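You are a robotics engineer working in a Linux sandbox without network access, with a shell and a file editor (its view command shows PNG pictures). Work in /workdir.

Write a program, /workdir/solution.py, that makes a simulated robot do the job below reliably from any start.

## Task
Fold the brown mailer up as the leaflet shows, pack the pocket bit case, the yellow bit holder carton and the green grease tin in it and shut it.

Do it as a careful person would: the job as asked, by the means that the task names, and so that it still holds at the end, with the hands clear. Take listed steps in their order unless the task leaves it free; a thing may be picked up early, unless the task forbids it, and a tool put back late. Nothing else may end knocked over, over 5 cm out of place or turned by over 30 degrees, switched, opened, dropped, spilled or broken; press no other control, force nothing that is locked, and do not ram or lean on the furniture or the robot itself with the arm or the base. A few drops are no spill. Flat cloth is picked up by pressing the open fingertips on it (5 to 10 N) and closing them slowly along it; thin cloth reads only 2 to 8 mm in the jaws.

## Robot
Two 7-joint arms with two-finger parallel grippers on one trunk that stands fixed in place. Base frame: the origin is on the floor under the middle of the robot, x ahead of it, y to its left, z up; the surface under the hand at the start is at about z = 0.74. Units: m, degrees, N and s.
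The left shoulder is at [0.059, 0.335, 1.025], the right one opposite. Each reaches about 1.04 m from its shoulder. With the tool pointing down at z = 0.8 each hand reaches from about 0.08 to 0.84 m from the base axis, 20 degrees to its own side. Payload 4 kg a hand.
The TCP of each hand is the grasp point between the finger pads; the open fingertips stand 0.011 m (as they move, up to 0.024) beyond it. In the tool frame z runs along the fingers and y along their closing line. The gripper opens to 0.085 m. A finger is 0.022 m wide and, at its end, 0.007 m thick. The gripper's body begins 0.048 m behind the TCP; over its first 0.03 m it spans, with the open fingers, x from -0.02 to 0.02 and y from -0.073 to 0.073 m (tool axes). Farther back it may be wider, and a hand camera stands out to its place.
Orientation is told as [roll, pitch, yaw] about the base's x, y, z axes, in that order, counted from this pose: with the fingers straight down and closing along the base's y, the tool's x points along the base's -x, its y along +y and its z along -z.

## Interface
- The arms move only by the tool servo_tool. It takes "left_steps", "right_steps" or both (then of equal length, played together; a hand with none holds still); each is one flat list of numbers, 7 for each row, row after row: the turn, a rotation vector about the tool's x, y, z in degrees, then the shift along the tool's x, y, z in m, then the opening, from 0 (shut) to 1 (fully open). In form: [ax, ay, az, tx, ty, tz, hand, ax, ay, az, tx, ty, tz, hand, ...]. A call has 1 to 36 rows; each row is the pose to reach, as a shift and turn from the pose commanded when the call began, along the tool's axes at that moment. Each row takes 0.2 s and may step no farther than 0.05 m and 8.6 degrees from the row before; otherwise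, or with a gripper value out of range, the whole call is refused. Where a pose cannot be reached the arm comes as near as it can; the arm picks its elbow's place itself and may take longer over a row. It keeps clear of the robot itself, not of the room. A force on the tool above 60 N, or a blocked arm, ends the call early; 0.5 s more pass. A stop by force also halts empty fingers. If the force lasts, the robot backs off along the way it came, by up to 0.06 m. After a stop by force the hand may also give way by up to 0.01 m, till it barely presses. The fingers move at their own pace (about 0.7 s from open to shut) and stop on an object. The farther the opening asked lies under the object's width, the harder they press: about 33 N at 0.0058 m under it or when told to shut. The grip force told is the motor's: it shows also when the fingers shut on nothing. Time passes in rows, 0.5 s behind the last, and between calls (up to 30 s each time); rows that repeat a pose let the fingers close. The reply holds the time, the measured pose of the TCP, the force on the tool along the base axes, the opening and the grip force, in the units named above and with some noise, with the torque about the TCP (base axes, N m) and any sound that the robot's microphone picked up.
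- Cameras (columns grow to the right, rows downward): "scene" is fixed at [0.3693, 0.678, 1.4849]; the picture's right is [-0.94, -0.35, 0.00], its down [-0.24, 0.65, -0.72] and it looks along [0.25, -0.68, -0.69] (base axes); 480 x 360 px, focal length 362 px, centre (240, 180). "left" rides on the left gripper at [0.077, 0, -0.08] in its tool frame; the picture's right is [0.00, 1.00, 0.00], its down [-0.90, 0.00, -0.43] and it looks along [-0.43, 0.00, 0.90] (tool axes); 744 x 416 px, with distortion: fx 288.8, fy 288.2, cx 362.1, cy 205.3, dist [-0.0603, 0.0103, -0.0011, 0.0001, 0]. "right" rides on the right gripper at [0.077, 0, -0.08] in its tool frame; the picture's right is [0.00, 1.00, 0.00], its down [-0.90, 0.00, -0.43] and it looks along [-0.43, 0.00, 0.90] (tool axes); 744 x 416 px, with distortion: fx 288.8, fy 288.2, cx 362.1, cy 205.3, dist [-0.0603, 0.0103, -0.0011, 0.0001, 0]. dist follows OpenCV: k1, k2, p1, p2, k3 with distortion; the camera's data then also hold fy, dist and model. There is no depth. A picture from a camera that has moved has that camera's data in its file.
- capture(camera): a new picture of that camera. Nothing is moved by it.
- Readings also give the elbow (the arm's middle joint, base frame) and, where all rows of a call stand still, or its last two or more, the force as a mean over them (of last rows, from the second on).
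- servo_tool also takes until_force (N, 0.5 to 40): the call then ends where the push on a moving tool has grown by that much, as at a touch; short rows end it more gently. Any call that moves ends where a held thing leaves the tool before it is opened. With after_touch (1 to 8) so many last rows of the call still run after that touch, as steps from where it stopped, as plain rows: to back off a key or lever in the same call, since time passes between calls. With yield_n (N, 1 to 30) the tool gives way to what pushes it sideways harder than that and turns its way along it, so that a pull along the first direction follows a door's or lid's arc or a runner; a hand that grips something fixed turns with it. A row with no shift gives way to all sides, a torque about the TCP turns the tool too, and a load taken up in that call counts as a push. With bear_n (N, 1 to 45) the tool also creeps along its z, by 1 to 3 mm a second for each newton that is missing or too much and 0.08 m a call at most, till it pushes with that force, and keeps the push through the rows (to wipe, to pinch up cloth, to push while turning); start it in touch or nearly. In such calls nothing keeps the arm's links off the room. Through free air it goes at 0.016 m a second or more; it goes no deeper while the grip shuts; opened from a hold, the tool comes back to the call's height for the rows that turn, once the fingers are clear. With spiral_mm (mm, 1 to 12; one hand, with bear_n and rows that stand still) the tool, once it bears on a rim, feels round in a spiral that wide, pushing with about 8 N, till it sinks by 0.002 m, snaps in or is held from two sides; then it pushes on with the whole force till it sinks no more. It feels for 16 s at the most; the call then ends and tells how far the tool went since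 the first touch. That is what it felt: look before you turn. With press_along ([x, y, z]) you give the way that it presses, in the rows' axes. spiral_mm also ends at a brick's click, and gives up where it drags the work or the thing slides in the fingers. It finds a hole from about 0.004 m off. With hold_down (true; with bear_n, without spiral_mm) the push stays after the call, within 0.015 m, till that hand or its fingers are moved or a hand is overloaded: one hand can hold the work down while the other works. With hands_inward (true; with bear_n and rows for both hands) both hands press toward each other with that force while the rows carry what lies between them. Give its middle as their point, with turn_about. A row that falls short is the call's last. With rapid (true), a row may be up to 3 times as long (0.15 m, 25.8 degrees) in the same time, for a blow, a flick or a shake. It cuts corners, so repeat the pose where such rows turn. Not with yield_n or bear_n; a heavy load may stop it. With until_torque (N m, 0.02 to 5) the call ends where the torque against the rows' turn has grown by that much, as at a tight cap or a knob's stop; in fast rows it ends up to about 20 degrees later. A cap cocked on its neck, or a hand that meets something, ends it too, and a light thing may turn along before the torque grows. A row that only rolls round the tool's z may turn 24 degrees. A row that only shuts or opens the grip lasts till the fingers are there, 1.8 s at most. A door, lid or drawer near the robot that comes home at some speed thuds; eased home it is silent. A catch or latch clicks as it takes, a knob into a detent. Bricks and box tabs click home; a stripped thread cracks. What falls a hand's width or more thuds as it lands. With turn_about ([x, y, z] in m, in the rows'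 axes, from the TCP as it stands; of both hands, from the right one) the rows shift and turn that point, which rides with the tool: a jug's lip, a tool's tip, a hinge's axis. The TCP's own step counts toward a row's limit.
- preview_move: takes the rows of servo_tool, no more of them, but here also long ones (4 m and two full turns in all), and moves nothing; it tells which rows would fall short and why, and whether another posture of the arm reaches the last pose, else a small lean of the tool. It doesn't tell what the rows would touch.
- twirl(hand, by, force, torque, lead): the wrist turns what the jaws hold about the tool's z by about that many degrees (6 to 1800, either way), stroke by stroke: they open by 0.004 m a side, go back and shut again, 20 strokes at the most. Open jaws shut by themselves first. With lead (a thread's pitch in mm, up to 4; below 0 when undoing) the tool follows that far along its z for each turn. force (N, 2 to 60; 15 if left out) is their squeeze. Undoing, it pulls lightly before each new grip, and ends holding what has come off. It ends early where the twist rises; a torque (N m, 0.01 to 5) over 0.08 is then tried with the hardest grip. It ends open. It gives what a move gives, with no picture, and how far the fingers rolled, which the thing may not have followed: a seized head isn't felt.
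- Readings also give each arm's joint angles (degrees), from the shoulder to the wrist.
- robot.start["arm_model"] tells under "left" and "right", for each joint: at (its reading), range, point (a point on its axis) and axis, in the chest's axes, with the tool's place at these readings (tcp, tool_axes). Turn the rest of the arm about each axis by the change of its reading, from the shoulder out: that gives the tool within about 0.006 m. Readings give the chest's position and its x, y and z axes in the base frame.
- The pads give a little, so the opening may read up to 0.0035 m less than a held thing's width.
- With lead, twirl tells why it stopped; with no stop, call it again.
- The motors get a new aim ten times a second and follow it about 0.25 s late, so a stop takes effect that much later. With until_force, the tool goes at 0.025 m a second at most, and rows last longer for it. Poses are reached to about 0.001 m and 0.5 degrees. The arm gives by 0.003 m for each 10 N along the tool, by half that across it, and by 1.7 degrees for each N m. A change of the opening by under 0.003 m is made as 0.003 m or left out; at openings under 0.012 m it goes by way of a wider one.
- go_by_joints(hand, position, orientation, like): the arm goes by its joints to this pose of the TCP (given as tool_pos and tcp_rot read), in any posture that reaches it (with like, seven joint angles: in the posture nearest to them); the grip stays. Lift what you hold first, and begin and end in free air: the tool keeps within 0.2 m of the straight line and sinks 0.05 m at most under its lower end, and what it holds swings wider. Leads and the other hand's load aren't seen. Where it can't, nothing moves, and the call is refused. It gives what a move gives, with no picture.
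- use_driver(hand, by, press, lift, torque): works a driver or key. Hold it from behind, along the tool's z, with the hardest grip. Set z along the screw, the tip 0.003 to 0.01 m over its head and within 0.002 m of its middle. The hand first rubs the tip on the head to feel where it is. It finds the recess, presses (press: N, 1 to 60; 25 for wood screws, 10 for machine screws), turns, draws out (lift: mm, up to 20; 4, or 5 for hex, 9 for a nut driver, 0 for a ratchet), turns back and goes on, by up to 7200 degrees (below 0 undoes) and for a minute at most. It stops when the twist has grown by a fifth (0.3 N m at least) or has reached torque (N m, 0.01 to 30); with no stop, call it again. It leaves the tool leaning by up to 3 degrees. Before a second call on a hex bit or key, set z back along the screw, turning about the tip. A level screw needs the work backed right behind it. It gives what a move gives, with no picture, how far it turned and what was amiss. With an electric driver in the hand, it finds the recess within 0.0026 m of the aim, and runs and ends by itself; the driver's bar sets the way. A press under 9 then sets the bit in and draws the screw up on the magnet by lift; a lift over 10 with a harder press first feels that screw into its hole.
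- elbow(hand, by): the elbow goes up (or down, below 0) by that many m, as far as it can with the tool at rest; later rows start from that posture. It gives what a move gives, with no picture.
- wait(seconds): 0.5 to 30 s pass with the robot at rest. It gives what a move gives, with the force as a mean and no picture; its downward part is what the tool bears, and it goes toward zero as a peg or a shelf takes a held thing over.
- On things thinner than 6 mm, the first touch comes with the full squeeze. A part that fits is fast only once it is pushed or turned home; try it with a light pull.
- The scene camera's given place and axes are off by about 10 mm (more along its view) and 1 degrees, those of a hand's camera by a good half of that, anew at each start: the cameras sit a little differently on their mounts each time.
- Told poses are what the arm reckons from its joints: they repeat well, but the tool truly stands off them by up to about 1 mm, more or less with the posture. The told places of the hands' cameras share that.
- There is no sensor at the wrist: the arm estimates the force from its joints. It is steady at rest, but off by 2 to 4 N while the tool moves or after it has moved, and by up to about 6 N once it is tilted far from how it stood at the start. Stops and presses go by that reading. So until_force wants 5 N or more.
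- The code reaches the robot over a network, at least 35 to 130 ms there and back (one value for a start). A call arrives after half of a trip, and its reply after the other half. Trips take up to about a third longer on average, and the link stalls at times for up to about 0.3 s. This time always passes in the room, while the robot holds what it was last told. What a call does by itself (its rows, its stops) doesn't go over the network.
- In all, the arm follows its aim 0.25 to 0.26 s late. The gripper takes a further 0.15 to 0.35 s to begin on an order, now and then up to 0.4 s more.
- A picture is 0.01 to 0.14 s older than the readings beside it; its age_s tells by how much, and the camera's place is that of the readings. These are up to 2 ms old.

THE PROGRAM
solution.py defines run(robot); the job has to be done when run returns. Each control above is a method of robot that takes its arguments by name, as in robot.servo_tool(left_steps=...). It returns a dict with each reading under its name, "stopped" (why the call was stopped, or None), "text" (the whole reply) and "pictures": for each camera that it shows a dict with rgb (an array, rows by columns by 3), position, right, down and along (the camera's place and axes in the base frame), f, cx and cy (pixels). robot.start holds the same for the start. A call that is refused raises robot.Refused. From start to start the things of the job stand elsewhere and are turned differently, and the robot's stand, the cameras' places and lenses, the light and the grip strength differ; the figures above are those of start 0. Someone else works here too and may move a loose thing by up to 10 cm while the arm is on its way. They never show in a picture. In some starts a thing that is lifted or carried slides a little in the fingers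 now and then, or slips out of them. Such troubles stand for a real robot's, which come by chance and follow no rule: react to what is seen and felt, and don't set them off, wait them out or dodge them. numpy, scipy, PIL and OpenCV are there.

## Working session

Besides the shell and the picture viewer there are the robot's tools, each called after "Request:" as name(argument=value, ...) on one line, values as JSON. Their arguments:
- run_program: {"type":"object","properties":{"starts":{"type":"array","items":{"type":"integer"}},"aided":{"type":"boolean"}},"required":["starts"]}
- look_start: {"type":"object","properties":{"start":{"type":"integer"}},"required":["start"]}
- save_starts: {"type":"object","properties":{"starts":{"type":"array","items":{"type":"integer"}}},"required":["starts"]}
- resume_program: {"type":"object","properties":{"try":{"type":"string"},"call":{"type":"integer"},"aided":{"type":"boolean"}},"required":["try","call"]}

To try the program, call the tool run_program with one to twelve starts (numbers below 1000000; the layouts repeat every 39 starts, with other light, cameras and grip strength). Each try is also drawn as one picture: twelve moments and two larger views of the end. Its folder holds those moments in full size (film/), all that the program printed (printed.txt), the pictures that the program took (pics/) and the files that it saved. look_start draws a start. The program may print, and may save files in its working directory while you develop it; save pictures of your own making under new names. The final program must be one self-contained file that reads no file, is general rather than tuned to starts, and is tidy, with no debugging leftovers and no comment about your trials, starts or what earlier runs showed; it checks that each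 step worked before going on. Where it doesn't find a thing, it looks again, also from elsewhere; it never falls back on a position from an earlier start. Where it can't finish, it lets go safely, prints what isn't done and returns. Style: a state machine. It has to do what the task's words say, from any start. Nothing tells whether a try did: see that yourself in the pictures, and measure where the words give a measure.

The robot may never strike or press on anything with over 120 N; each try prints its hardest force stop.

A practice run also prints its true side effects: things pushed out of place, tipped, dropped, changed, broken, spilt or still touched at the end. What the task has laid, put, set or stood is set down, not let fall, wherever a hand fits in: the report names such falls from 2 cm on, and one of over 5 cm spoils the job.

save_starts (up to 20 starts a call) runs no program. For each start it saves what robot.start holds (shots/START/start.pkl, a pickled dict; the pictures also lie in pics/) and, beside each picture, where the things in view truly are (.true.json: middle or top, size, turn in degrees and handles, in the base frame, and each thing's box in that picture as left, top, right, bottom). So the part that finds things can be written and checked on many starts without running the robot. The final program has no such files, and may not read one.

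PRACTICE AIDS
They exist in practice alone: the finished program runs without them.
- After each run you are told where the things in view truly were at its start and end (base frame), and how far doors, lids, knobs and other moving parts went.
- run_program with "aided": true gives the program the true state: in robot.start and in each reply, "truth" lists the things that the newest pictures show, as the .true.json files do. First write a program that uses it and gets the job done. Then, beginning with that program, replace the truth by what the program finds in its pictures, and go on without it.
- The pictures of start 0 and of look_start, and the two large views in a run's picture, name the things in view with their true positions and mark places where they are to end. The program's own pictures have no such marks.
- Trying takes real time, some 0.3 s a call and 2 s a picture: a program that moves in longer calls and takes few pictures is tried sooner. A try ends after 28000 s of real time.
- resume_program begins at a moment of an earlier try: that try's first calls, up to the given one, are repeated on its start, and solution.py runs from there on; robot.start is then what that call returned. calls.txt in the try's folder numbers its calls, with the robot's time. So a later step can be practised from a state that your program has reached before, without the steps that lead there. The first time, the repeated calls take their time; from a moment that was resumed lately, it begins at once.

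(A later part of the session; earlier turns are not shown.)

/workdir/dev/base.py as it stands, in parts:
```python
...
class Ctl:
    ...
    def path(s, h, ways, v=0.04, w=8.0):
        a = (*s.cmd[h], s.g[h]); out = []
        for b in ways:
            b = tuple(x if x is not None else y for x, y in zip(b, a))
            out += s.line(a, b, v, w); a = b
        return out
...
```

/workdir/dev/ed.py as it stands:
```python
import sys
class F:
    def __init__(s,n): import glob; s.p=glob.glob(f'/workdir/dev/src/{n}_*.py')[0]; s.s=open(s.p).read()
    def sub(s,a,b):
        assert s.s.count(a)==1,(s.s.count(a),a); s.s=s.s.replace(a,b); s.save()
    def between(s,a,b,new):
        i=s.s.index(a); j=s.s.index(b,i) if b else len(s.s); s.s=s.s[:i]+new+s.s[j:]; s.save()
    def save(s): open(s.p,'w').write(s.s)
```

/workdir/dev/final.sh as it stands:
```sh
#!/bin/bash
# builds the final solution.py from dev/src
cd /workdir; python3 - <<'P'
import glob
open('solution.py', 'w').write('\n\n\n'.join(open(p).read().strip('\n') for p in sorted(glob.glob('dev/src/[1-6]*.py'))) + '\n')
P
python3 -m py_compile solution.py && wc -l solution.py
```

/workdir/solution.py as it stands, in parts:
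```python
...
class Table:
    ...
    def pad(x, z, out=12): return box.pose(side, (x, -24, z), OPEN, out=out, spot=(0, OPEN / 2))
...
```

```bash
cd /workdir && python3 - <<'E'
import sys; sys.path.insert(0,'dev')
from ed import F
j=F(50)
j.sub('pad(178, 45, 16)','pad(178 - max(self.box["inner", side], 0), 45, 16)')
j.sub('''        """Rubs the end of each side flap off the table with a finger pad, so that a fingertip fits under it."""
''','''        """Rubs the end of each side flap off the table with a finger pad, so that a fingertip fits under it.

        The pad ends nearly upright, which bends the inner wall instead of lifting the whole flap."""
''')
E
dev/final.sh && diff dev/solution_061.py solution.py
```

```text
1238 solution.py
380c380
<         return self.marks[body.paint][mask].sum() > 0.15 * mask.sum()
---
>         return self.paints[body.paint][mask].sum() > 0.35 * mask.sum()
383,388c383,393
<         """The middles of the larger patches of the body's colour, on the level of its top."""
<         marks = cv2.morphologyEx((self.marks[body.paint] > 0.6).astype(np.uint8), cv2.MORPH_CLOSE, np.ones((5, 5)))
<         _, _, stats, centres = cv2.connectedComponentsWithStats(marks)
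<         points = [(self.on_level(centres[patch], body["z"] + body.corners[0][:, 2].max()), stats[patch, 4])
<                   for patch in 1 + np.argsort(-stats[1:, 4])[:12] if stats[patch, 4] > 25]
<         return [point for point, area in points if area * (np.linalg.norm(point - self.position) / self.focal[0]) ** 2 > 0.12 * body.size ** 2]
---
>         """The middles of the larger patches of the body's colour, on the level of its top; those under glare come last."""
>         points = []
>         for colour in (self.marks[body.paint], self.paints[body.paint]):
>             mask = cv2.morphologyEx((colour > 0.6).astype(np.uint8), cv2.MORPH_CLOSE, np.ones((5, 5)))
>             _, _, stats, centres = cv2.connectedComponentsWithStats(mask)
>             for patch in 1 + np.argsort(-stats[1:, 4])[:12]:
>                 point, area = self.on_level(centres[patch], body["z"] + body.corners[0][:, 2].max()), stats[patch, 4]
>                 large = area > max(25, 0.12 * (body.size * self.focal[0] / np.linalg.norm(point - self.position)) ** 2)
>                 if large and all(np.linalg.norm(point - other) > 10 for other in points):
>                     points.append(point)
>         return points
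1023c1028,1030
<         """Rubs the end of each side flap off the table with a finger pad, so that a fingertip fits under it."""
---
>         """Rubs the end of each side flap off the table with a finger pad, so that a fingertip fits under it.
> 
>         The pad ends nearly upright, which bends the inner wall instead of lifting the whole flap."""
1035c1042
<                 arms.go(side, pad(187, 42, 32), pad(180, 48, 36), step=6)
---
>                 arms.go(side, pad(188, 38, 18), pad(178 - max(self.box["inner", side], 0), 45, 16), step=6)
```

Request:
run_program(starts=[231,233,257,269,236,240,243,246,249,252,255,271], aided=false)

```text
start 231: the program ran to its end; ended at 674 s after 375 calls; force stops 0; side effects: none; picture: runs/069_start231/film.png
truly, at the start (base frame, m): brown mailer middle [0.531, 0.046, 0.741], turned -92.0 degrees; pocket bit case middle [0.741, 0.288, 0.748], turned -41.0 degrees; brown mailer inside top [0.535, 0.046, 0.743], turned -92.0 degrees; yellow bit holder carton middle [0.556, -0.264, 0.748], turned -71.0 degrees; green grease tin middle [0.683, -0.202, 0.748], turned -87.0 degrees; brown mailer right inner wall middle [0.526, -0.145, 0.741], turned to -0.0 degrees (shut 90.0, open 0.0); brown mailer left inner wall middle [0.537, 0.237, 0.741], turned to -0.0 degrees (shut 90.0, open 0.0); brown mailer left wall top middle [0.536, 0.206, 0.741], turned to -0.0 degrees (shut 90.0, open 0.0); brown mailer left outer wall middle [0.535, 0.173, 0.741], turned to -0.0 degrees (shut 90.0, open 0.0); brown mailer left front ear middle [0.456, 0.165, 0.741], turned to -0.0 degrees (shut 90.0, open 0.0); brown mailer right wall top middle [0.527, -0.114, 0.741], turned to -0.0 degrees (shut 90.0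, open 0.0); brown mailer right outer wall middle [0.528, -0.082, 0.741], turned to -0.0 degrees (shut 90.0, open 0.0); brown mailer right front ear middle [0.449, -0.069, 0.741], turned to -0.0 degrees (shut 90.0, open 0.0); brown mailer left back ear middle [0.614, 0.161, 0.741], turned to 0.0 degrees (shut 90.0, open 0.0); brown mailer right back ear middle [0.607, -0.074, 0.741], turned to 0.0 degrees (shut 90.0, open 0.0); brown mailer front wall middle [0.451, 0.048, 0.741], turned to 0.0 degrees (shut 90.0, open 0.0)
truly, at the end (base frame, m): brown mailer middle [0.513, 0.009, 0.741], turned -91.0 degrees; pocket bit case middle [0.508, 0.035, 0.751], turned -90.0 degrees; brown mailer inside top [0.517, 0.009, 0.743], turned -91.0 degrees; yellow bit holder carton middle [0.508, 0.013, 0.768], turned -90.0 degrees; green grease tin middle [0.507, -0.039, 0.751], turned -90.0 degrees; brown mailer right wall top middle [0.511, -0.086, 0.799], turned to 92.4 degrees (shut 90.0, open 0.0); brown mailer left wall top middle [0.515, 0.105, 0.799], turned to 93.2 degrees (shut 90.0, open 0.0); brown mailer right outer wall middle [0.511, -0.089, 0.771], turned to 89.5 degrees (shut 90.0, open 0.0); brown mailer left outer wall middle [0.515, 0.108, 0.771], turned to 89.5 degrees (shut 90.0, open 0.0); brown mailer right lid wing middle [0.512, -0.077, 0.776], turned to 92.7 degrees (shut 90.0, open 0.0); brown mailer right inner wall middle [0.511, -0.082, 0.771], turned to 86.9 degrees (shut 90.0, open 0.0); brown mailer left lid wing middle [0.516, 0.095, 0.776], turned to 93.5 degrees (shut 90.0, open 0.0); brown mailer left inner wall middle [0.515, 0.101, 0.771], turned to 86.0 degrees (shut 90.0, open 0.0); brown mailer right back ear middle [0.539, -0.086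, 0.769], turned to 89.5 degrees (shut 90.0, open 0.0); brown mailer lid middle [0.513, 0.009, 0.797], turned to 91.3 degrees (shut 90.0, open 0.0); brown mailer front wall middle [0.461, 0.011, 0.77], turned to 89.1 degrees (shut 90.0, open 0.0)
truly, parts that move: brown mailer right inner wall turns from 90 (shut) to 0 (open) degrees: -0 at the start, -0 to 109.8 on the way, 86.9 at the end; brown mailer left inner wall turns from 90 (shut) to 0 (open) degrees: -0 at the start, -0 to 109.2 on the way, 86 at the end; brown mailer left wall top turns from 90 (shut) to 0 (open) degrees: -0 at the start, -0.1 to 95.8 on the way, 93.2 at the end; brown mailer left outer wall turns from 90 (shut) to 0 (open) degrees: -0 at the start, -0.1 to 90.5 on the way, 89.5 at the end; brown mailer left front ear turns from 90 (shut) to 0 (open) degrees: -0 at the start, -71.5 to 145.4 on the way, 89.4 at the end; brown mailer right wall top turns from 90 (shut) to 0 (open) degrees: -0 at the start, -0.6 to 96.3 on the way, 92.4 at the end; brown mailer right outer wall turns from 90 (shut) to 0 (open) degrees: -0 at the start, -0.1 to 90.4 on the way, 89.5 at the end; brown mailer right front ear turns from 90 (shut) to 0 (open) degrees: -0 at the start, -71.5 to 149.5 on the way, 89.4 at the end
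The mailer is folded, packed and shut.

start 233: the program ran to its end; ended at 689 s after 381 calls; force stops 0; side effects: none; picture: runs/069_start233/film.png
truly, at the start (base frame, m): brown mailer middle [0.582, 0.007, 0.741], turned -116.0 degrees; pocket bit case middle [0.517, 0.292, 0.748], turned -84.0 degrees; brown mailer inside top [0.586, 0.006, 0.743], turned -116.0 degrees; yellow bit holder carton middle [0.616, -0.349, 0.748], turned 74.0 degrees; green grease tin middle [0.753, -0.324, 0.748], turned 157.0 degrees; brown mailer left front ear middle [0.564, 0.148, 0.741], turned to -0.0 degrees (shut 90.0, open 0.0); brown mailer front wall middle [0.511, 0.043, 0.741], turned to 0.0 degrees (shut 90.0, open 0.0); brown mailer left outer wall middle [0.639, 0.122, 0.741], turned to -0.0 degrees (shut 90.0, open 0.0); brown mailer left wall top middle [0.653, 0.151, 0.741], turned to -0.0 degrees (shut 90.0, open 0.0); brown mailer left inner wall middle [0.667, 0.179, 0.741], turned to -0.0 degrees (shut 90.0, open 0.0); brown mailer left back ear middle [0.705, 0.078, 0.741], turned to 0.0 degrees (shut 90.0, open 0.0); brown mailer back wall middle [0.655, -0.028, 0.741], turned to -0.0 degrees (shut 90.0, open 0.0); brown mailer right front ear middle [0.46, -0.063, 0.741], turned to -0.0 degrees (shut 90.0, open 0.0); brown mailer right inner wall middle [0.498, -0.164, 0.741], turned to -0.0 degrees (shut 90.0, open 0.0); brown mailer right wall top middle [0.512, -0.136, 0.741], turned to -0.0 degrees (shut 90.0, open 0.0); brown mailer right outer wall middle [0.526, -0.107, 0.741], turned to -0.0 degrees (shut 90.0, open 0.0)
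truly, at the end (base frame, m): brown mailer middle [0.543, 0.009, 0.741], turned -93.0 degrees; pocket bit case middle [0.538, 0.035, 0.751], turned -91.0 degrees; brown mailer inside top [0.547, 0.009, 0.743], turned -93.0 degrees; yellow bit holder carton middle [0.538, 0.011, 0.768], turned 89.0 degrees; green grease tin middle [0.535, -0.038, 0.751], turned 150.0 degrees; brown mailer right wall top middle [0.538, -0.086, 0.799], turned to 92.8 degrees (shut 90.0, open 0.0); brown mailer left wall top middle [0.547, 0.104, 0.799], turned to 93.9 degrees (shut 90.0, open 0.0); brown mailer right outer wall middle [0.538, -0.089, 0.771], turned to 89.5 degrees (shut 90.0, open 0.0); brown mailer left outer wall middle [0.548, 0.107, 0.771], turned to 89.5 degrees (shut 90.0, open 0.0); brown mailer right lid wing middle [0.54, -0.077, 0.776], turned to 93.0 degrees (shut 90.0, open 0.0); brown mailer right inner wall middle [0.538, -0.082, 0.771], turned to 86.4 degrees (shut 90.0, open 0.0); brown mailer left lid wing middle [0.548, 0.095, 0.776], turned to 93.1 degrees (shut 90.0, open 0.0); brown mailer left inner wall middle [0.547, 0.1, 0.771], turned to 85.4 degrees (shut 90.0, open 0.0); brown mailer right back ear middle [0.567, -0.087, 0.769], turned to 89.5 degrees (shut 90.0, open 0.0); brown mailer lid middle [0.543, 0.009, 0.797], turned to 91.4 degrees (shut 90.0, open 0.0); brown mailer front wall middle [0.491, 0.011, 0.77], turned to 89.2 degrees (shut 90.0, open 0.0)
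truly, parts that move: brown mailer left front ear turns from 90 (shut) to 0 (open) degrees: -0 at the start, -45.8 to 143.2 on the way, 89.4 at the end; brown mailer front wall turns from 90 (shut) to 0 (open) degrees: 0 at the start, -1.9 to 151.2 on the way, 89.2 at the end; brown mailer left outer wall turns from 90 (shut) to 0 (open) degrees: -0 at the start, -0.1 to 90.4 on the way, 89.5 at the end; brown mailer left wall top turns from 90 (shut) to 0 (open) degrees: -0 at the start, -0.2 to 98.2 on the way, 93.9 at the end; brown mailer left inner wall turns from 90 (shut) to 0 (open) degrees: -0 at the start, -0 to 102.3 on the way, 85.4 at the end; brown mailer left back ear turns from 90 (shut) to 0 (open) degrees: 0 at the start, -1.2 to 135.6 on the way, 89.4 at the end; brown mailer back wall turns from 90 (shut) to 0 (open) degrees: -0 at the start, -0.7 to 92.2 on the way, 91.2 at the end; brown mailer right front ear turns from 90 (shut) to 0 (open) degrees: -0 at the start, -45.8 to 150.1 on the way, 89.4 at the end
The mailer is folded, packed and shut.

start 257: the program ran to its end; ended at 710 s after 396 calls; force stops 0; side effects: none; picture: runs/069_start257/film.png
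truly, at the start (base frame, m): brown mailer middle [0.567, -0.032, 0.741], turned -121.0 degrees; pocket bit case middle [0.618, 0.332, 0.748], turned -62.0 degrees; brown mailer inside top [0.571, -0.034, 0.743], turned -121.0 degrees; yellow bit holder carton middle [0.63, -0.344, 0.748], turned 155.0 degrees; green grease tin middle [0.755, -0.303, 0.748], turned 172.0 degrees; brown mailer right inner wall middle [0.47, -0.197, 0.741], turned to -0.0 degrees (shut 90.0, open 0.0); brown mailer right wall top middle [0.486, -0.17, 0.741], turned to -0.0 degrees (shut 90.0, open 0.0); brown mailer right outer wall middle [0.502, -0.142, 0.741], turned to -0.0 degrees (shut 90.0, open 0.0); brown mailer right back ear middle [0.576, -0.174, 0.741], turned to 0.0 degrees (shut 90.0, open 0.0); brown mailer right front ear middle [0.439, -0.093, 0.741], turned to -0.0 degrees (shut 90.0, open 0.0); brown mailer right lid wing middle [0.65, -0.207, 0.741], turned to 0.0 degrees (shut 90.0, open 0.0); orange stubby screwdriver middle [0.529, -0.505, 0.753], turned 7.0 degrees; brown mailer left front ear middle [0.559, 0.109, 0.741], turned to -0.0 degrees (shut 90.0, open 0.0); brown mailer front wall middle [0.498, 0.009, 0.741], turned to 0.0 degrees (shut 90.0, open 0.0); brown mailer back wall middle [0.637, -0.073, 0.741], turned to -0.0 degrees (shut 90.0, open 0.0); blue screwdriver middle [0.67, -0.515, 0.753], turned 88.0 degrees
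truly, at the end (base frame, m): brown mailer middle [0.503, 0.008, 0.741], turned -93.0 degrees; pocket bit case middle [0.497, 0.029, 0.751], turned -92.0 degrees; brown mailer inside top [0.507, 0.008, 0.743], turned -93.0 degrees; yellow bit holder carton middle [0.497, 0.005, 0.768], turned 88.0 degrees; green grease tin middle [0.494, -0.046, 0.751], turned 169.0 degrees; brown mailer right wall top middle [0.498, -0.087, 0.799], turned to 92.9 degrees (shut 90.0, open 0.0); brown mailer left wall top middle [0.509, 0.104, 0.799], turned to 93.4 degrees (shut 90.0, open 0.0); brown mailer right outer wall middle [0.497, -0.09, 0.771], turned to 89.5 degrees (shut 90.0, open 0.0); brown mailer left outer wall middle [0.509, 0.107, 0.771], turned to 89.5 degrees (shut 90.0, open 0.0); brown mailer right lid wing middle [0.499, -0.077, 0.776], turned to 93.4 degrees (shut 90.0, open 0.0); brown mailer right inner wall middle [0.498, -0.083, 0.771], turned to 86.4 degrees (shut 90.0, open 0.0); brown mailer left lid wing middle [0.509, 0.094, 0.776], turned to 92.9 degrees (shut 90.0, open 0.0); brown mailer left inner wall middle [0.509, 0.1, 0.771], turned to 85.9 degrees (shut 90.0, open 0.0); brown mailer right back ear middle [0.526, -0.088, 0.769], turned to 89.5 degrees (shut 90.0, open 0.0); brown mailer lid middle [0.504, 0.008, 0.797], turned to 91.4 degrees (shut 90.0, open 0.0); brown mailer front wall middle [0.451, 0.012, 0.77], turned to 89.3 degrees (shut 90.0, open 0.0)
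truly, parts that move: brown mailer right inner wall turns from 90 (shut) to 0 (open) degrees: -0 at the start, -0 to 109.9 on the way, 86.4 at the end; brown mailer right wall top turns from 90 (shut) to 0 (open) degrees: -0 at the start, -0.6 to 94.5 on the way, 92.9 at the end; brown mailer right outer wall turns from 90 (shut) to 0 (open) degrees: -0 at the start, -0 to 90.4 on the way, 89.5 at the end; brown mailer right back ear turns from 90 (shut) to 0 (open) degrees: 0 at the start, -3 to 142.7 on the way, 89.5 at the end; brown mailer right front ear turns from 90 (shut) to 0 (open) degrees: -0 at the start, -58.3 to 149.6 on the way, 89.4 at the end; brown mailer right lid wing turns from 90 (shut) to 0 (open) degrees: 0 at the start, 0 to 172 on the way, 93.4 at the end; brown mailer left front ear turns from 90 (shut) to 0 (open) degrees: -0 at the start, -58.3 to 146.8 on the way, 89.4 at the end; brown mailer front wall turns from 90 (shut) to 0 (open) degrees: 0 at the start, -1.8 to 154.9 on the way, 89.3 at the end
pack: stopped in row 12 (left hand): the held thing left the tool; the commanded pose is now the measured one
The mailer is folded, packed and shut.

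start 269: the program ran to its end; ended at 621 s after 313 calls; force stops 0; side effects: none; picture: runs/069_start269/film.png
truly, at the start (base frame, m): brown mailer middle [0.584, 0.04, 0.741], turned -53.0 degrees; pocket bit case middle [0.59, 0.293, 0.748], turned -69.0 degrees; brown mailer inside top [0.587, 0.043, 0.743], turned -53.0 degrees; yellow bit holder carton middle [0.502, -0.296, 0.748], turned -148.0 degrees; green grease tin middle [0.631, -0.256, 0.748], turned 112.0 degrees; brown mailer left wall top middle [0.487, 0.168, 0.741], turned to -0.0 degrees (shut 90.0, open 0.0); brown mailer left outer wall middle [0.507, 0.142, 0.741], turned to -0.0 degrees (shut 90.0, open 0.0); brown mailer left inner wall middle [0.469, 0.193, 0.741], turned to -0.0 degrees (shut 90.0, open 0.0); brown mailer left back ear middle [0.576, 0.182, 0.741], turned to 0.0 degrees (shut 90.0, open 0.0); brown mailer left front ear middle [0.45, 0.086, 0.741], turned to -0.0 degrees (shut 90.0, open 0.0); brown mailer left lid wing middle [0.646, 0.223, 0.741], turned to 0.0 degrees (shut 90.0, open 0.0); brown mailer back wall middle [0.648, 0.089, 0.741], turned to -0.0 degrees (shut 90.0, open 0.0); brown mailer right front ear middle [0.591, -0.101, 0.741], turned to -0.0 degrees (shut 90.0, open 0.0); brown mailer front wall middle [0.52, -0.008, 0.741], turned to 0.0 degrees (shut 90.0, open 0.0); brown mailer lid middle [0.711, 0.136, 0.741], turned to -0.0 degrees (shut 90.0, open 0.0); brown mailer right wall top middle [0.68, -0.087, 0.741], turned to -0.0 degrees (shut 90.0, open 0.0)
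truly, at the end (base frame, m): brown mailer middle [0.504, 0.007, 0.741], turned -92.0 degrees; pocket bit case middle [0.59, 0.293, 0.748], turned -69.0 degrees; brown mailer inside top [0.508, 0.007, 0.743], turned -92.0 degrees; yellow bit holder carton middle [0.555, -0.31, 0.748], turned -149.0 degrees; green grease tin middle [0.631, -0.256, 0.748], turned 112.0 degrees; orange stubby screwdriver middle [0.529, -0.505, 0.753], turned 7.0 degrees; brown mailer left inner wall middle [0.509, 0.182, 0.779], turned to 53.7 degrees (shut 90.0, open 0.0); brown mailer left lid wing middle [0.559, 0.114, 0.85], turned to 0.1 degrees (shut 90.0, open 0.0); blue screwdriver middle [0.67, -0.515, 0.753], turned 88.0 degrees; brown mailer left wall top middle [0.508, 0.166, 0.753], turned to -0.4 degrees (shut 90.0, open 0.0); brown mailer right lid wing middle [0.553, -0.102, 0.85], turned to 0.0 degrees (shut 90.0, open 0.0); green stubby screwdriver middle [0.526, -0.625, 0.753], turned -5.0 degrees; brown mailer left outer wall middle [0.507, 0.134, 0.747], turned to 10.6 degrees (shut 90.0, open 0.0); brown mailer left front ear middle [0.477, 0.106, 0.769], turned to 81.1 degrees (shut 90.0, open 0.0); brown mailer right wall top middle [0.501, -0.088, 0.799], turned to 93.5 degrees (shut 90.0, open 0.0); red screwdriver middle [0.675, -0.58, 0.753], turned 94.0 degrees
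truly, parts that move: brown mailer left wall top turns from 90 (shut) to 0 (open) degrees: -0 at the start, -1.4 to 13.8 on the way, -0.4 at the end; brown mailer left outer wall turns from 90 (shut) to 0 (open) degrees: -0 at the start, -0.1 to 59.3 on the way, 10.6 at the end; brown mailer left inner wall turns from 90 (shut) to 0 (open) degrees: -0 at the start, -0 to 110.7 on the way, 53.7 at the end; brown mailer left back ear turns from 90 (shut) to 0 (open) degrees: 0 at the start, -1.2 to 138.4 on the way, 79.4 at the end; brown mailer left front ear turns from 90 (shut) to 0 (open) degrees: -0 at the start, -68.9 to 146.2 on the way, 81.1 at the end; brown mailer left lid wing turns from 90 (shut) to 0 (open) degrees: 0 at the start, -0.1 to 0.7 on the way, 0.1 at the end; brown mailer back wall turns from 90 (shut) to 0 (open) degrees: -0 at the start, -0.8 to 92.2 on the way, 89 at the end; brown mailer right front ear turns from 90 (shut) to 0 (open) degrees: -0 at the start, -68.9 to 147.2 on the way, 89.4 at the end
make_room: stopped in row 5 (right hand): the held thing left the tool; the commanded pose is now the measured one
crease_side_wall: the left side flap does not stay bent
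crease_side_wall: the left side flap does not stay bent
crease_side_wall: the left side flap does not stay bent
crease_side_wall: the left side flap does not stay bent
Not done: crease side wall and the steps after it.

start 236: the program ran to its end; ended at 668 s after 387 calls; force stops 0; side effects: none; picture: runs/069_start236/film.png
truly, at the start (base frame, m): brown mailer middle [0.545, 0.002, 0.741], turned -91.0 degrees; pocket bit case middle [0.517, 0.359, 0.748], turned -120.0 degrees; brown mailer inside top [0.549, 0.002, 0.743], turned -91.0 degrees; yellow bit holder carton middle [0.738, -0.197, 0.748], turned -112.0 degrees; green grease tin middle [0.467, -0.307, 0.748], turned -146.0 degrees; brown mailer right inner wall middle [0.541, -0.19, 0.741], turned to -0.0 degrees (shut 90.0, open 0.0); brown mailer right wall top middle [0.541, -0.158, 0.741], turned to -0.0 degrees (shut 90.0, open 0.0); brown mailer right outer wall middle [0.542, -0.126, 0.741], turned to -0.0 degrees (shut 90.0, open 0.0); brown mailer right front ear middle [0.463, -0.114, 0.741], turned to -0.0 degrees (shut 90.0, open 0.0); brown mailer right back ear middle [0.621, -0.118, 0.741], turned to 0.0 degrees (shut 90.0, open 0.0); brown mailer left inner wall middle [0.55, 0.193, 0.741], turned to -0.0 degrees (shut 90.0, open 0.0); brown mailer left wall top middle [0.55, 0.161, 0.741], turned to -0.0 degrees (shut 90.0, open 0.0); brown mailer left outer wall middle [0.549, 0.129, 0.741], turned to -0.0 degrees (shut 90.0, open 0.0); brown mailer left front ear middle [0.469, 0.121, 0.741], turned to -0.0 degrees (shut 90.0, open 0.0); brown mailer left back ear middle [0.628, 0.117, 0.741], turned to 0.0 degrees (shut 90.0, open 0.0); brown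 mailer front wall middle [0.465, 0.004, 0.741], turned to 0.0 degrees (shut 90.0, open 0.0)
truly, at the end (base frame, m): brown mailer middle [0.507, 0.012, 0.741], turned -91.0 degrees; pocket bit case middle [0.502, 0.037, 0.751], turned -88.0 degrees; brown mailer inside top [0.511, 0.011, 0.743], turned -91.0 degrees; yellow bit holder carton middle [0.506, 0.011, 0.768], turned -87.0 degrees; green grease tin middle [0.503, -0.036, 0.751], turned -151.0 degrees; brown mailer right wall top middle [0.506, -0.084, 0.799], turned to 92.6 degrees (shut 90.0, open 0.0); brown mailer left wall top middle [0.508, 0.107, 0.799], turned to 93.5 degrees (shut 90.0, open 0.0); brown mailer right outer wall middle [0.506, -0.087, 0.771], turned to 89.5 degrees (shut 90.0, open 0.0); brown mailer left outer wall middle [0.509, 0.11, 0.771], turned to 89.5 degrees (shut 90.0, open 0.0); brown mailer right lid wing middle [0.507, -0.074, 0.776], turned to 93.0 degrees (shut 90.0, open 0.0); brown mailer right inner wall middle [0.506, -0.08, 0.771], turned to 86.6 degrees (shut 90.0, open 0.0); brown mailer left lid wing middle [0.509, 0.097, 0.776], turned to 93.8 degrees (shut 90.0, open 0.0); brown mailer left inner wall middle [0.508, 0.103, 0.771], turned to 85.8 degrees (shut 90.0, open 0.0); brown mailer right back ear middle [0.535, -0.084, 0.769], turned to 89.5 degrees (shut 90.0, open 0.0); brown mailer lid middle [0.508, 0.012, 0.797], turned to 91.4 degrees (shut 90.0, open 0.0); brown mailer front wall middle [0.455, 0.012, 0.77], turned to 89.2 degrees (shut 90.0, open 0.0)
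truly, parts that move: brown mailer right inner wall turns from 90 (shut) to 0 (open) degrees: -0 at the start, -0 to 110.2 on the way, 86.6 at the end; brown mailer right wall top turns from 90 (shut) to 0 (open) degrees: -0 at the start, -0.6 to 94.8 on the way, 92.6 at the end; brown mailer right outer wall turns from 90 (shut) to 0 (open) degrees: -0 at the start, -0.1 to 90.4 on the way, 89.5 at the end; brown mailer right front ear turns from 90 (shut) to 0 (open) degrees: -0 at the start, -61.9 to 149 on the way, 89.4 at the end; brown mailer right back ear turns from 90 (shut) to 0 (open) degrees: 0 at the start, -2.9 to 138 on the way, 89.5 at the end; brown mailer left inner wall turns from 90 (shut) to 0 (open) degrees: -0 at the start, -0 to 109.8 on the way, 85.8 at the end; brown mailer left wall top turns from 90 (shut) to 0 (open) degrees: -0 at the start, -0.1 to 98.5 on the way, 93.5 at the end; brown mailer left outer wall turns from 90 (shut) to 0 (open) degrees: -0 at the start, -0.1 to 90.4 on the way, 89.5 at the end
make_room: stopped in row 2 (right hand): the held thing left the tool; the commanded pose is now the measured one
The mailer is folded, packed and shut.

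start 240: the program ran to its end; ended at 606 s after 307 calls; force stops 0; side effects: none; picture: runs/069_start240/film.png
truly, at the start (base frame, m): brown mailer middle [0.54, 0.036, 0.741], turned -69.0 degrees; pocket bit case middle [0.666, 0.309, 0.748], turned 174.0 degrees; brown mailer inside top [0.544, 0.037, 0.743], turned -69.0 degrees; yellow bit holder carton middle [0.559, -0.302, 0.748], turned 168.0 degrees; green grease tin middle [0.717, -0.313, 0.748], turned 19.0 degrees; brown mailer right inner wall middle [0.608, -0.143, 0.741], turned to -0.0 degrees (shut 90.0, open 0.0); brown mailer left outer wall middle [0.494, 0.155, 0.741], turned to -0.0 degrees (shut 90.0, open 0.0); brown mailer left back ear middle [0.571, 0.174, 0.741], turned to 0.0 degrees (shut 90.0, open 0.0); brown mailer left wall top middle [0.482, 0.185, 0.741], turned to -0.0 degrees (shut 90.0, open 0.0); brown mailer right wall top middle [0.597, -0.114, 0.741], turned to -0.0 degrees (shut 90.0, open 0.0); brown mailer right front ear middle [0.508, -0.102, 0.741], turned to -0.0 degrees (shut 90.0, open 0.0); brown mailer left inner wall middle [0.471, 0.214, 0.741], turned to -0.0 degrees (shut 90.0, open 0.0); brown mailer left front ear middle [0.424, 0.117, 0.741], turned to -0.0 degrees (shut 90.0, open 0.0); orange stubby screwdriver middle [0.529, -0.505, 0.753], turned 7.0 degrees; brown mailer back wall middle [0.615, 0.065, 0.741], turned to -0.0 degrees (shut 90.0, open 0.0); brown mailer right outer wall middle [0.586, -0.083, 0.741], turned to -0.0 degrees (shut 90.0, open 0.0)
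truly, at the end (base frame, m): brown mailer middle [0.508, 0.014, 0.741], turned -93.0 degrees; pocket bit case middle [0.666, 0.309, 0.748], turned 174.0 degrees; brown mailer inside top [0.512, 0.014, 0.743], turned -93.0 degrees; yellow bit holder carton middle [0.603, -0.327, 0.748], turned 168.0 degrees; green grease tin middle [0.717, -0.313, 0.748], turned 19.0 degrees; orange stubby screwdriver middle [0.529, -0.505, 0.753], turned 7.0 degrees; brown mailer left inner wall middle [0.516, 0.188, 0.779], turned to 54.5 degrees (shut 90.0, open 0.0); brown mailer left lid wing middle [0.566, 0.119, 0.85], turned to 0.0 degrees (shut 90.0, open 0.0); brown mailer left wall top middle [0.516, 0.173, 0.753], turned to -0.3 degrees (shut 90.0, open 0.0); blue screwdriver middle [0.67, -0.515, 0.753], turned 88.0 degrees; brown mailer right lid wing middle [0.556, -0.097, 0.85], turned to 0.0 degrees (shut 90.0, open 0.0); brown mailer left outer wall middle [0.514, 0.141, 0.747], turned to 10.5 degrees (shut 90.0, open 0.0); brown mailer left front ear middle [0.483, 0.113, 0.769], turned to 83.5 degrees (shut 90.0, open 0.0); brown mailer right wall top middle [0.503, -0.081, 0.799], turned to 90.9 degrees (shut 90.0, open 0.0); brown mailer left back ear middle [0.543, 0.111, 0.77], turned to 79.9 degrees (shut 90.0, open 0.0); red screwdriver middle [0.675, -0.58, 0.753], turned 94.0 degrees
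truly, parts that move: brown mailer right inner wall turns from 90 (shut) to 0 (open) degrees: -0 at the start, -0 to 110.7 on the way, 88.4 at the end; brown mailer left outer wall turns from 90 (shut) to 0 (open) degrees: -0 at the start, -0.1 to 57 on the way, 10.5 at the end; brown mailer left back ear turns from 90 (shut) to 0 (open) degrees: 0 at the start, -1.2 to 141.1 on the way, 79.9 at the end; brown mailer left wall top turns from 90 (shut) to 0 (open) degrees: -0 at the start, -1.3 to 13.4 on the way, -0.3 at the end; brown mailer right wall top turns from 90 (shut) to 0 (open) degrees: -0 at the start, -0.6 to 92.8 on the way, 90.9 at the end; brown mailer right front ear turns from 90 (shut) to 0 (open) degrees: -0 at the start, -60.2 to 148.5 on the way, 89.4 at the end; brown mailer left inner wall turns from 90 (shut) to 0 (open) degrees: -0 at the start, -0 to 111.1 on the way, 54.5 at the end; brown mailer left front ear turns from 90 (shut) to 0 (open) degrees: -0 at the start, -60.2 to 149.2 on the way, 83.5 at the end
crease_side_wall: the left side flap does not stay bent
crease_side_wall: the left side flap does not stay bent
crease_side_wall: the left side flap does not stay bent
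crease_side_wall: the left side flap does not stay bent
Not done: crease side wall and the steps after it.

start 243: the program ran to its end; ended at 728 s after 399 calls; force stops 0; side effects: none; picture: runs/069_start243/film.png
truly, at the start (base frame, m): brown mailer middle [0.596, 0.027, 0.741], turned -67.0 degrees; pocket bit case middle [0.536, 0.338, 0.748], turned 154.0 degrees; brown mailer inside top [0.6, 0.029, 0.743], turned -67.0 degrees; yellow bit holder carton middle [0.552, -0.26, 0.748], turned -108.0 degrees; green grease tin middle [0.661, -0.268, 0.748], turned 104.0 degrees; brown mailer left inner wall middle [0.521, 0.203, 0.741], turned to -0.0 degrees (shut 90.0, open 0.0); brown mailer left wall top middle [0.534, 0.174, 0.741], turned to -0.0 degrees (shut 90.0, open 0.0); brown mailer left outer wall middle [0.546, 0.144, 0.741], turned to -0.0 degrees (shut 90.0, open 0.0); brown mailer left front ear middle [0.478, 0.104, 0.741], turned to -0.0 degrees (shut 90.0, open 0.0); brown mailer left back ear middle [0.623, 0.166, 0.741], turned to 0.0 degrees (shut 90.0, open 0.0); brown mailer left lid wing middle [0.701, 0.189, 0.741], turned to 0.0 degrees (shut 90.0, open 0.0); brown mailer front wall middle [0.523, -0.004, 0.741], turned to 0.0 degrees (shut 90.0, open 0.0); brown mailer back wall middle [0.671, 0.059, 0.741], turned to -0.0 degrees (shut 90.0, open 0.0); brown mailer right front ear middle [0.57, -0.112, 0.741], turned to -0.0 degrees (shut 90.0, open 0.0); brown mailer lid middle [0.743, 0.09, 0.741], turned to -0.0 degrees (shut 90.0, open 0.0); brown mailer right inner wall middle [0.672, -0.149, 0.741], turned to -0.0 degrees (shut 90.0, open 0.0)
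truly, at the end (base frame, m): brown mailer middle [0.542, 0.003, 0.741], turned -92.0 degrees; pocket bit case middle [0.536, 0.03, 0.751], turned 90.0 degrees; brown mailer inside top [0.546, 0.003, 0.743], turned -92.0 degrees; yellow bit holder carton middle [0.537, 0.005, 0.768], turned -90.0 degrees; green grease tin middle [0.537, -0.043, 0.751], turned 95.0 degrees; brown mailer right wall top middle [0.539, -0.092, 0.799], turned to 92.9 degrees (shut 90.0, open 0.0); brown mailer left wall top middle [0.545, 0.098, 0.799], turned to 92.4 degrees (shut 90.0, open 0.0); brown mailer right outer wall middle [0.539, -0.095, 0.771], turned to 89.5 degrees (shut 90.0, open 0.0); brown mailer left outer wall middle [0.545, 0.102, 0.771], turned to 89.5 degrees (shut 90.0, open 0.0); brown mailer right lid wing middle [0.54, -0.083, 0.776], turned to 93.2 degrees (shut 90.0, open 0.0); brown mailer right inner wall middle [0.539, -0.088, 0.771], turned to 86.3 degrees (shut 90.0, open 0.0); brown mailer left lid wing middle [0.546, 0.089, 0.776], turned to 93.2 degrees (shut 90.0, open 0.0); brown mailer left inner wall middle [0.545, 0.095, 0.771], turned to 86.9 degrees (shut 90.0, open 0.0); brown mailer right back ear middle [0.567, -0.093, 0.769], turned to 89.5 degrees (shut 90.0, open 0.0); brown mailer lid middle [0.542, 0.003, 0.797], turned to 91.3 degrees (shut 90.0, open 0.0); brown mailer front wall middle [0.49, 0.005, 0.77], turned to 89.1 degrees (shut 90.0, open 0.0)
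truly, parts that move: brown mailer left inner wall turns from 90 (shut) to 0 (open) degrees: -0 at the start, -0 to 109.6 on the way, 86.9 at the end; brown mailer left wall top turns from 90 (shut) to 0 (open) degrees: -0 at the start, -0.1 to 93.6 on the way, 92.4 at the end; brown mailer left outer wall turns from 90 (shut) to 0 (open) degrees: -0 at the start, -0.1 to 90.4 on the way, 89.5 at the end; brown mailer left front ear turns from 90 (shut) to 0 (open) degrees: -0 at the start, -65.9 to 149.6 on the way, 89.4 at the end; brown mailer left back ear turns from 90 (shut) to 0 (open) degrees: 0 at the start, -1.2 to 141.9 on the way, 89.4 at the end; brown mailer left lid wing turns from 90 (shut) to 0 (open) degrees: 0 at the start, 0 to 172 on the way, 93.2 at the end; brown mailer front wall turns from 90 (shut) to 0 (open) degrees: 0 at the start, -1.9 to 157.3 on the way, 89.1 at the end; brown mailer back wall turns from 90 (shut) to 0 (open) degrees: -0 at the start, -0.8 to 92.2 on the way, 91.3 at the end
The mailer is folded, packed and shut.

start 246: the program ran to its end; ended at 696 s after 365 calls; force stops 0; side effects: none; picture: runs/069_start246/film.png
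truly, at the start (base frame, m): brown mailer middle [0.591, 0.038, 0.741], turned -83.0 degrees; pocket bit case middle [0.758, 0.31, 0.748], turned -80.0 degrees; brown mailer inside top [0.595, 0.039, 0.743], turned -83.0 degrees; yellow bit holder carton middle [0.646, -0.274, 0.748], turned -76.0 degrees; green grease tin middle [0.767, -0.281, 0.748], turned -132.0 degrees; brown mailer left front ear middle [0.497, 0.145, 0.741], turned to -0.0 degrees (shut 90.0, open 0.0); brown mailer left outer wall middle [0.574, 0.165, 0.741], turned to -0.0 degrees (shut 90.0, open 0.0); brown mailer left wall top middle [0.57, 0.197, 0.741], turned to -0.0 degrees (shut 90.0, open 0.0); brown mailer left inner wall middle [0.566, 0.228, 0.741], turned to -0.0 degrees (shut 90.0, open 0.0); brown mailer front wall middle [0.511, 0.028, 0.741], turned to 0.0 degrees (shut 90.0, open 0.0); brown mailer left back ear middle [0.654, 0.165, 0.741], turned to 0.0 degrees (shut 90.0, open 0.0); brown mailer back wall middle [0.671, 0.049, 0.741], turned to -0.0 degrees (shut 90.0, open 0.0); brown mailer right inner wall middle [0.616, -0.151, 0.741], turned to -0.0 degrees (shut 90.0, open 0.0); brown mailer right front ear middle [0.528, -0.088, 0.741], turned to -0.0 degrees (shut 90.0, open 0.0); brown mailer right wall top middle [0.612, -0.12, 0.741], turned to -0.0 degrees (shut 90.0, open 0.0); brown mailer left lid wing middle [0.735, 0.166, 0.741], turned to 0.0 degrees (shut 90.0, open 0.0)
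truly, at the end (base frame, m): brown mailer middle [0.545, 0.006, 0.741], turned -92.0 degrees; pocket bit case middle [0.539, 0.028, 0.751], turned -91.0 degrees; brown mailer inside top [0.549, 0.006, 0.743], turned -92.0 degrees; yellow bit holder carton middle [0.541, 0.003, 0.768], turned -91.0 degrees; green grease tin middle [0.538, -0.046, 0.751], turned -137.0 degrees; brown mailer right wall top middle [0.542, -0.089, 0.799], turned to 92.5 degrees (shut 90.0, open 0.0); brown mailer left wall top middle [0.548, 0.102, 0.799], turned to 92.8 degrees (shut 90.0, open 0.0); brown mailer right outer wall middle [0.542, -0.092, 0.771], turned to 89.5 degrees (shut 90.0, open 0.0); brown mailer left outer wall middle [0.548, 0.105, 0.771], turned to 89.5 degrees (shut 90.0, open 0.0); brown mailer right lid wing middle [0.543, -0.08, 0.776], turned to 93.0 degrees (shut 90.0, open 0.0); brown mailer right inner wall middle [0.542, -0.085, 0.771], turned to 86.8 degrees (shut 90.0, open 0.0); brown mailer left lid wing middle [0.549, 0.092, 0.776], turned to 93.9 degrees (shut 90.0, open 0.0); brown mailer left inner wall middle [0.548, 0.098, 0.771], turned to 86.5 degrees (shut 90.0, open 0.0); brown mailer right back ear middle [0.57, -0.09, 0.769], turned to 89.5 degrees (shut 90.0, open 0.0); brown mailer lid middle [0.545, 0.006, 0.797], turned to 91.3 degrees (shut 90.0, open 0.0); brown mailer front wall middle [0.493, 0.008, 0.77], turned to 89.2 degrees (shut 90.0, open 0.0)
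truly, parts that move: brown mailer left front ear turns from 90 (shut) to 0 (open) degrees: -0 at the start, -57.2 to 152.7 on the way, 89.4 at the end; brown mailer left outer wall turns from 90 (shut) to 0 (open) degrees: -0 at the start, -0.1 to 90.4 on the way, 89.5 at the end; brown mailer left wall top turns from 90 (shut) to 0 (open) degrees: -0 at the start, -0.1 to 93.9 on the way, 92.8 at the end; brown mailer left inner wall turns from 90 (shut) to 0 (open) degrees: -0 at the start, -0 to 104.6 on the way, 86.5 at the end; brown mailer front wall turns from 90 (shut) to 0 (open) degrees: 0 at the start, -1.7 to 154.6 on the way, 89.2 at the end; brown mailer left back ear turns from 90 (shut) to 0 (open) degrees: 0 at the start, -1.2 to 142.2 on the way, 89.5 at the end; brown mailer back wall turns from 90 (shut) to 0 (open) degrees: -0 at the start, -0.7 to 92.4 on the way, 91.3 at the end; brown mailer right inner wall turns from 90 (shut) to 0 (open) degrees: -0 at the start, -0 to 109.4 on the way, 86.8 at the end
The mailer is folded, packed and shut.

start 249: the program ran to its end; ended at 731 s after 371 calls; force stops 0; side effects: none; picture: runs/069_start249/film.png
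truly, at the start (base frame, m): brown mailer middle [0.477, -0.059, 0.741], turned -109.0 degrees; pocket bit case middle [0.637, 0.154, 0.748], turned -140.0 degrees; brown mailer inside top [0.481, -0.06, 0.743], turned -109.0 degrees; yellow bit holder carton middle [0.409, -0.379, 0.748], turned 91.0 degrees; green grease tin middle [0.761, -0.406, 0.748], turned -32.0 degrees; brown mailer left inner wall middle [0.541, 0.121, 0.741], turned to 0.0 degrees (shut 90.0, open 0.0); brown mailer left wall top middle [0.53, 0.092, 0.741], turned to 0.0 degrees (shut 90.0, open 0.0); brown mailer left outer wall middle [0.52, 0.061, 0.741], turned to -0.0 degrees (shut 90.0, open 0.0); brown mailer left front ear middle [0.442, 0.078, 0.742], turned to -0.0 degrees (shut 90.0, open 0.0); brown mailer left back ear middle [0.591, 0.025, 0.742], turned to 0.0 degrees (shut 90.0, open 0.0); brown mailer left lid wing middle [0.664, -0.01, 0.741], turned to 0.0 degrees (shut 90.0, open 0.0); brown mailer front wall middle [0.401, -0.032, 0.742], turned to -0.0 degrees (shut 90.0, open 0.0); brown mailer back wall middle [0.553, -0.086, 0.741], turned to -0.0 degrees (shut 90.0, open 0.0); orange stubby screwdriver middle [0.479, -0.605, 0.753], turned 7.0 degrees; brown mailer lid middle [0.627, -0.112, 0.741], turned to -0.0 degrees (shut 90.0, open 0.0); brown mailer right inner wall middle [0.413, -0.239, 0.742], turned to 0.0 degrees (shut 90.0, open 0.0)
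truly, at the end (base frame, m): brown mailer middle [0.503, 0.009, 0.741], turned -89.0 degrees; pocket bit case middle [0.638, 0.221, 0.748], turned -141.0 degrees; brown mailer inside top [0.507, 0.009, 0.743], turned -89.0 degrees; yellow bit holder carton middle [0.409, -0.379, 0.748], turned 91.0 degrees; green grease tin middle [0.761, -0.406, 0.748], turned -32.0 degrees; brown mailer left wall top middle [0.5, 0.144, 0.79], turned to 35.8 degrees (shut 90.0, open 0.0); brown mailer left lid wing middle [0.551, 0.118, 0.85], turned to -0.0 degrees (shut 90.0, open 0.0); orange stubby screwdriver middle [0.479, -0.605, 0.753], turned 7.0 degrees; brown mailer left inner wall middle [0.5, 0.118, 0.804], turned to 70.9 degrees (shut 90.0, open 0.0); brown mailer right lid wing middle [0.556, -0.098, 0.85], turned to 0.0 degrees (shut 90.0, open 0.0); brown mailer left outer wall middle [0.5, 0.126, 0.764], turned to 51.5 degrees (shut 90.0, open 0.0); brown mailer left front ear middle [0.472, 0.105, 0.769], turned to 86.3 degrees (shut 90.0, open 0.0); brown mailer right wall top middle [0.505, -0.086, 0.799], turned to 93.7 degrees (shut 90.0, open 0.0); blue screwdriver middle [0.62, -0.615, 0.753], turned 88.0 degrees; brown mailer left back ear middle [0.53, 0.106, 0.769], turned to 86.2 degrees (shut 90.0, open 0.0); brown mailer right outer wall middle [0.505, -0.089, 0.771], turned to 89.5 degrees (shut 90.0, open 0.0)
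truly, parts that move: brown mailer left inner wall turns from 90 (shut) to 0 (open) degrees: 0 at the start, 0 to 119.5 on the way, 70.9 at the end; brown mailer left wall top turns from 90 (shut) to 0 (open) degrees: 0 at the start, -0.1 to 70 on the way, 35.8 at the end; brown mailer left outer wall turns from 90 (shut) to 0 (open) degrees: -0 at the start, -0.1 to 90.4 on the way, 51.5 at the end; brown mailer left front ear turns from 90 (shut) to 0 (open) degrees: -0 at the start, -68 to 147.6 on the way, 86.3 at the end; brown mailer left back ear turns from 90 (shut) to 0 (open) degrees: 0 at the start, -1.2 to 145 on the way, 86.2 at the end; brown mailer left lid wing turns from 90 (shut) to 0 (open) degrees: 0 at the start, -0.1 to 0.9 on the way, -0 at the end; brown mailer front wall turns from 90 (shut) to 0 (open) degrees: -0 at the start, -2 to 157.8 on the way, 90 at the end; brown mailer back wall turns from 90 (shut) to 0 (open) degrees: -0 at the start, -0.9 to 92.3 on the way, 89.9 at the end
lock_side_wall: the left side wall has not locked
lock_side_wall: the left side wall has not locked
lock_side_wall: the left side wall has not locked
lock_side_wall: the left side wall has not locked
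Not done: lock side wall and the steps after it.

start 252: the program ran to its end; ended at 707 s after 380 calls; force stops 0; side effects: none; picture: runs/069_start252/film.png
truly, at the start (base frame, m): brown mailer middle [0.565, -0.001, 0.741], turned -88.0 degrees; pocket bit case middle [0.661, 0.268, 0.748], turned -138.0 degrees; brown mailer inside top [0.569, -0.001, 0.743], turned -88.0 degrees; yellow bit holder carton middle [0.727, -0.207, 0.748], turned 120.0 degrees; green grease tin middle [0.448, -0.244, 0.748], turned 159.0 degrees; brown mailer left inner wall middle [0.557, 0.19, 0.741], turned to -0.0 degrees (shut 90.0, open 0.0); brown mailer left wall top middle [0.558, 0.158, 0.741], turned to -0.0 degrees (shut 90.0, open 0.0); brown mailer left outer wall middle [0.56, 0.126, 0.741], turned to -0.0 degrees (shut 90.0, open 0.0); brown mailer left front ear middle [0.481, 0.112, 0.741], turned to -0.0 degrees (shut 90.0, open 0.0); brown mailer right inner wall middle [0.574, -0.193, 0.741], turned to -0.0 degrees (shut 90.0, open 0.0); brown mailer right wall top middle [0.572, -0.161, 0.741], turned to -0.0 degrees (shut 90.0, open 0.0); brown mailer right front ear middle [0.491, -0.122, 0.741], turned to -0.0 degrees (shut 90.0, open 0.0); brown mailer left back ear middle [0.639, 0.119, 0.741], turned to 0.0 degrees (shut 90.0, open 0.0); brown mailer right outer wall middle [0.571, -0.129, 0.741], turned to -0.0 degrees (shut 90.0, open 0.0); brown mailer front wall middle [0.485, -0.005, 0.741], turned to 0.0 degrees (shut 90.0, open 0.0); brown mailer right back ear middle [0.649, -0.115, 0.741], turned to 0.0 degrees (shut 90.0, open 0.0)
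truly, at the end (base frame, m): brown mailer middle [0.506, 0.004, 0.741], turned -92.0 degrees; pocket bit case middle [0.5, 0.03, 0.751], turned -90.0 degrees; brown mailer inside top [0.51, 0.004, 0.743], turned -92.0 degrees; yellow bit holder carton middle [0.502, 0.007, 0.768], turned 91.0 degrees; green grease tin middle [0.502, -0.043, 0.751], turned 153.0 degrees; brown mailer right wall top middle [0.504, -0.092, 0.799], turned to 93.0 degrees (shut 90.0, open 0.0); brown mailer left wall top middle [0.509, 0.099, 0.799], turned to 92.8 degrees (shut 90.0, open 0.0); brown mailer right outer wall middle [0.504, -0.095, 0.771], turned to 89.5 degrees (shut 90.0, open 0.0); brown mailer left outer wall middle [0.509, 0.102, 0.771], turned to 89.5 degrees (shut 90.0, open 0.0); brown mailer right lid wing middle [0.505, -0.082, 0.776], turned to 93.3 degrees (shut 90.0, open 0.0); brown mailer right inner wall middle [0.504, -0.088, 0.771], turned to 86.3 degrees (shut 90.0, open 0.0); brown mailer left lid wing middle [0.51, 0.089, 0.776], turned to 93.6 degrees (shut 90.0, open 0.0); brown mailer left inner wall middle [0.509, 0.095, 0.771], turned to 86.5 degrees (shut 90.0, open 0.0); brown mailer right back ear middle [0.532, -0.092, 0.769], turned to 89.5 degrees (shut 90.0, open 0.0); brown mailer lid middle [0.507, 0.004, 0.797], turned to 91.4 degrees (shut 90.0, open 0.0); brown mailer front wall middle [0.454, 0.005, 0.77], turned to 89.2 degrees (shut 90.0, open 0.0)
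truly, parts that move: brown mailer left inner wall turns from 90 (shut) to 0 (open) degrees: -0 at the start, -0 to 110 on the way, 86.5 at the end; brown mailer left wall top turns from 90 (shut) to 0 (open) degrees: -0 at the start, -0.1 to 94 on the way, 92.8 at the end; brown mailer left outer wall turns from 90 (shut) to 0 (open) degrees: -0 at the start, -0.1 to 90.4 on the way, 89.5 at the end; brown mailer left front ear turns from 90 (shut) to 0 (open) degrees: -0 at the start, -54.2 to 151 on the way, 89.4 at the end; brown mailer right inner wall turns from 90 (shut) to 0 (open) degrees: -0 at the start, -0 to 109.9 on the way, 86.3 at the end; brown mailer right wall top turns from 90 (shut) to 0 (open) degrees: -0 at the start, -0.6 to 96.6 on the way, 93 at the end; brown mailer right front ear turns from 90 (shut) to 0 (open) degrees: -0 at the start, -54.2 to 148.9 on the way, 89.4 at the end; brown mailer left back ear turns from 90 (shut) to 0 (open) degrees: 0 at the start, -1.2 to 141 on the way, 89.5 at the end
The mailer is folded, packed and shut.

start 255: the program ran to its end; ended at 703 s after 364 calls; force stops 0; side effects: none; picture: runs/069_start255/film.png
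truly, at the start (base frame, m): brown mailer middle [0.56, -0.155, 0.741], turned -55.0 degrees; pocket bit case middle [0.636, 0.235, 0.748], turned 68.0 degrees; brown mailer inside top [0.563, -0.153, 0.743], turned -55.0 degrees; yellow bit holder carton middle [0.498, -0.439, 0.748], turned 19.0 degrees; green grease tin middle [0.679, -0.448, 0.748], turned 48.0 degrees; brown mailer left inner wall middle [0.449, 0.001, 0.741], turned to -0.0 degrees (shut 90.0, open 0.0); brown mailer left wall top middle [0.467, -0.025, 0.741], turned to -0.0 degrees (shut 90.0, open 0.0); brown mailer left outer wall middle [0.486, -0.051, 0.741], turned to -0.0 degrees (shut 90.0, open 0.0); brown mailer left front ear middle [0.427, -0.105, 0.741], turned to -0.0 degrees (shut 90.0, open 0.0); brown mailer left back ear middle [0.556, -0.014, 0.741], turned to 0.0 degrees (shut 90.0, open 0.0); orange stubby screwdriver middle [0.529, -0.605, 0.753], turned 7.0 degrees; brown mailer front wall middle [0.494, -0.202, 0.741], turned to 0.0 degrees (shut 90.0, open 0.0); brown mailer left lid wing middle [0.627, 0.025, 0.741], turned to 0.0 degrees (shut 90.0, open 0.0); brown mailer right front ear middle [0.563, -0.297, 0.741], turned to -0.0 degrees (shut 90.0, open 0.0); brown mailer back wall middle [0.625, -0.109, 0.741], turned to -0.0 degrees (shut 90.0, open 0.0); blue screwdriver middle [0.67, -0.615, 0.753], turned 88.0 degrees
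truly, at the end (base frame, m): brown mailer middle [0.512, 0.003, 0.741], turned -90.0 degrees; pocket bit case middle [0.505, 0.03, 0.751], turned 91.0 degrees; brown mailer inside top [0.516, 0.003, 0.743], turned -90.0 degrees; yellow bit holder carton middle [0.507, 0.005, 0.768], turned 91.0 degrees; green grease tin middle [0.507, -0.044, 0.751], turned 44.0 degrees; brown mailer right wall top middle [0.512, -0.092, 0.799], turned to 93.2 degrees (shut 90.0, open 0.0); brown mailer left wall top middle [0.513, 0.098, 0.799], turned to 93.5 degrees (shut 90.0, open 0.0); brown mailer right outer wall middle [0.512, -0.095, 0.771], turned to 89.5 degrees (shut 90.0, open 0.0); brown mailer left outer wall middle [0.513, 0.102, 0.771], turned to 89.5 degrees (shut 90.0, open 0.0); brown mailer right lid wing middle [0.513, -0.083, 0.776], turned to 93.0 degrees (shut 90.0, open 0.0); brown mailer right inner wall middle [0.512, -0.088, 0.771], turned to 86.0 degrees (shut 90.0, open 0.0); brown mailer left lid wing middle [0.514, 0.089, 0.776], turned to 93.5 degrees (shut 90.0, open 0.0); brown mailer left inner wall middle [0.513, 0.095, 0.771], turned to 85.8 degrees (shut 90.0, open 0.0); brown mailer right back ear middle [0.54, -0.092, 0.769], turned to 89.5 degrees (shut 90.0, open 0.0); brown mailer lid middle [0.513, 0.003, 0.797], turned to 91.3 degrees (shut 90.0, open 0.0); brown mailer front wall middle [0.46, 0.004, 0.77], turned to 89.2 degrees (shut 90.0, open 0.0)
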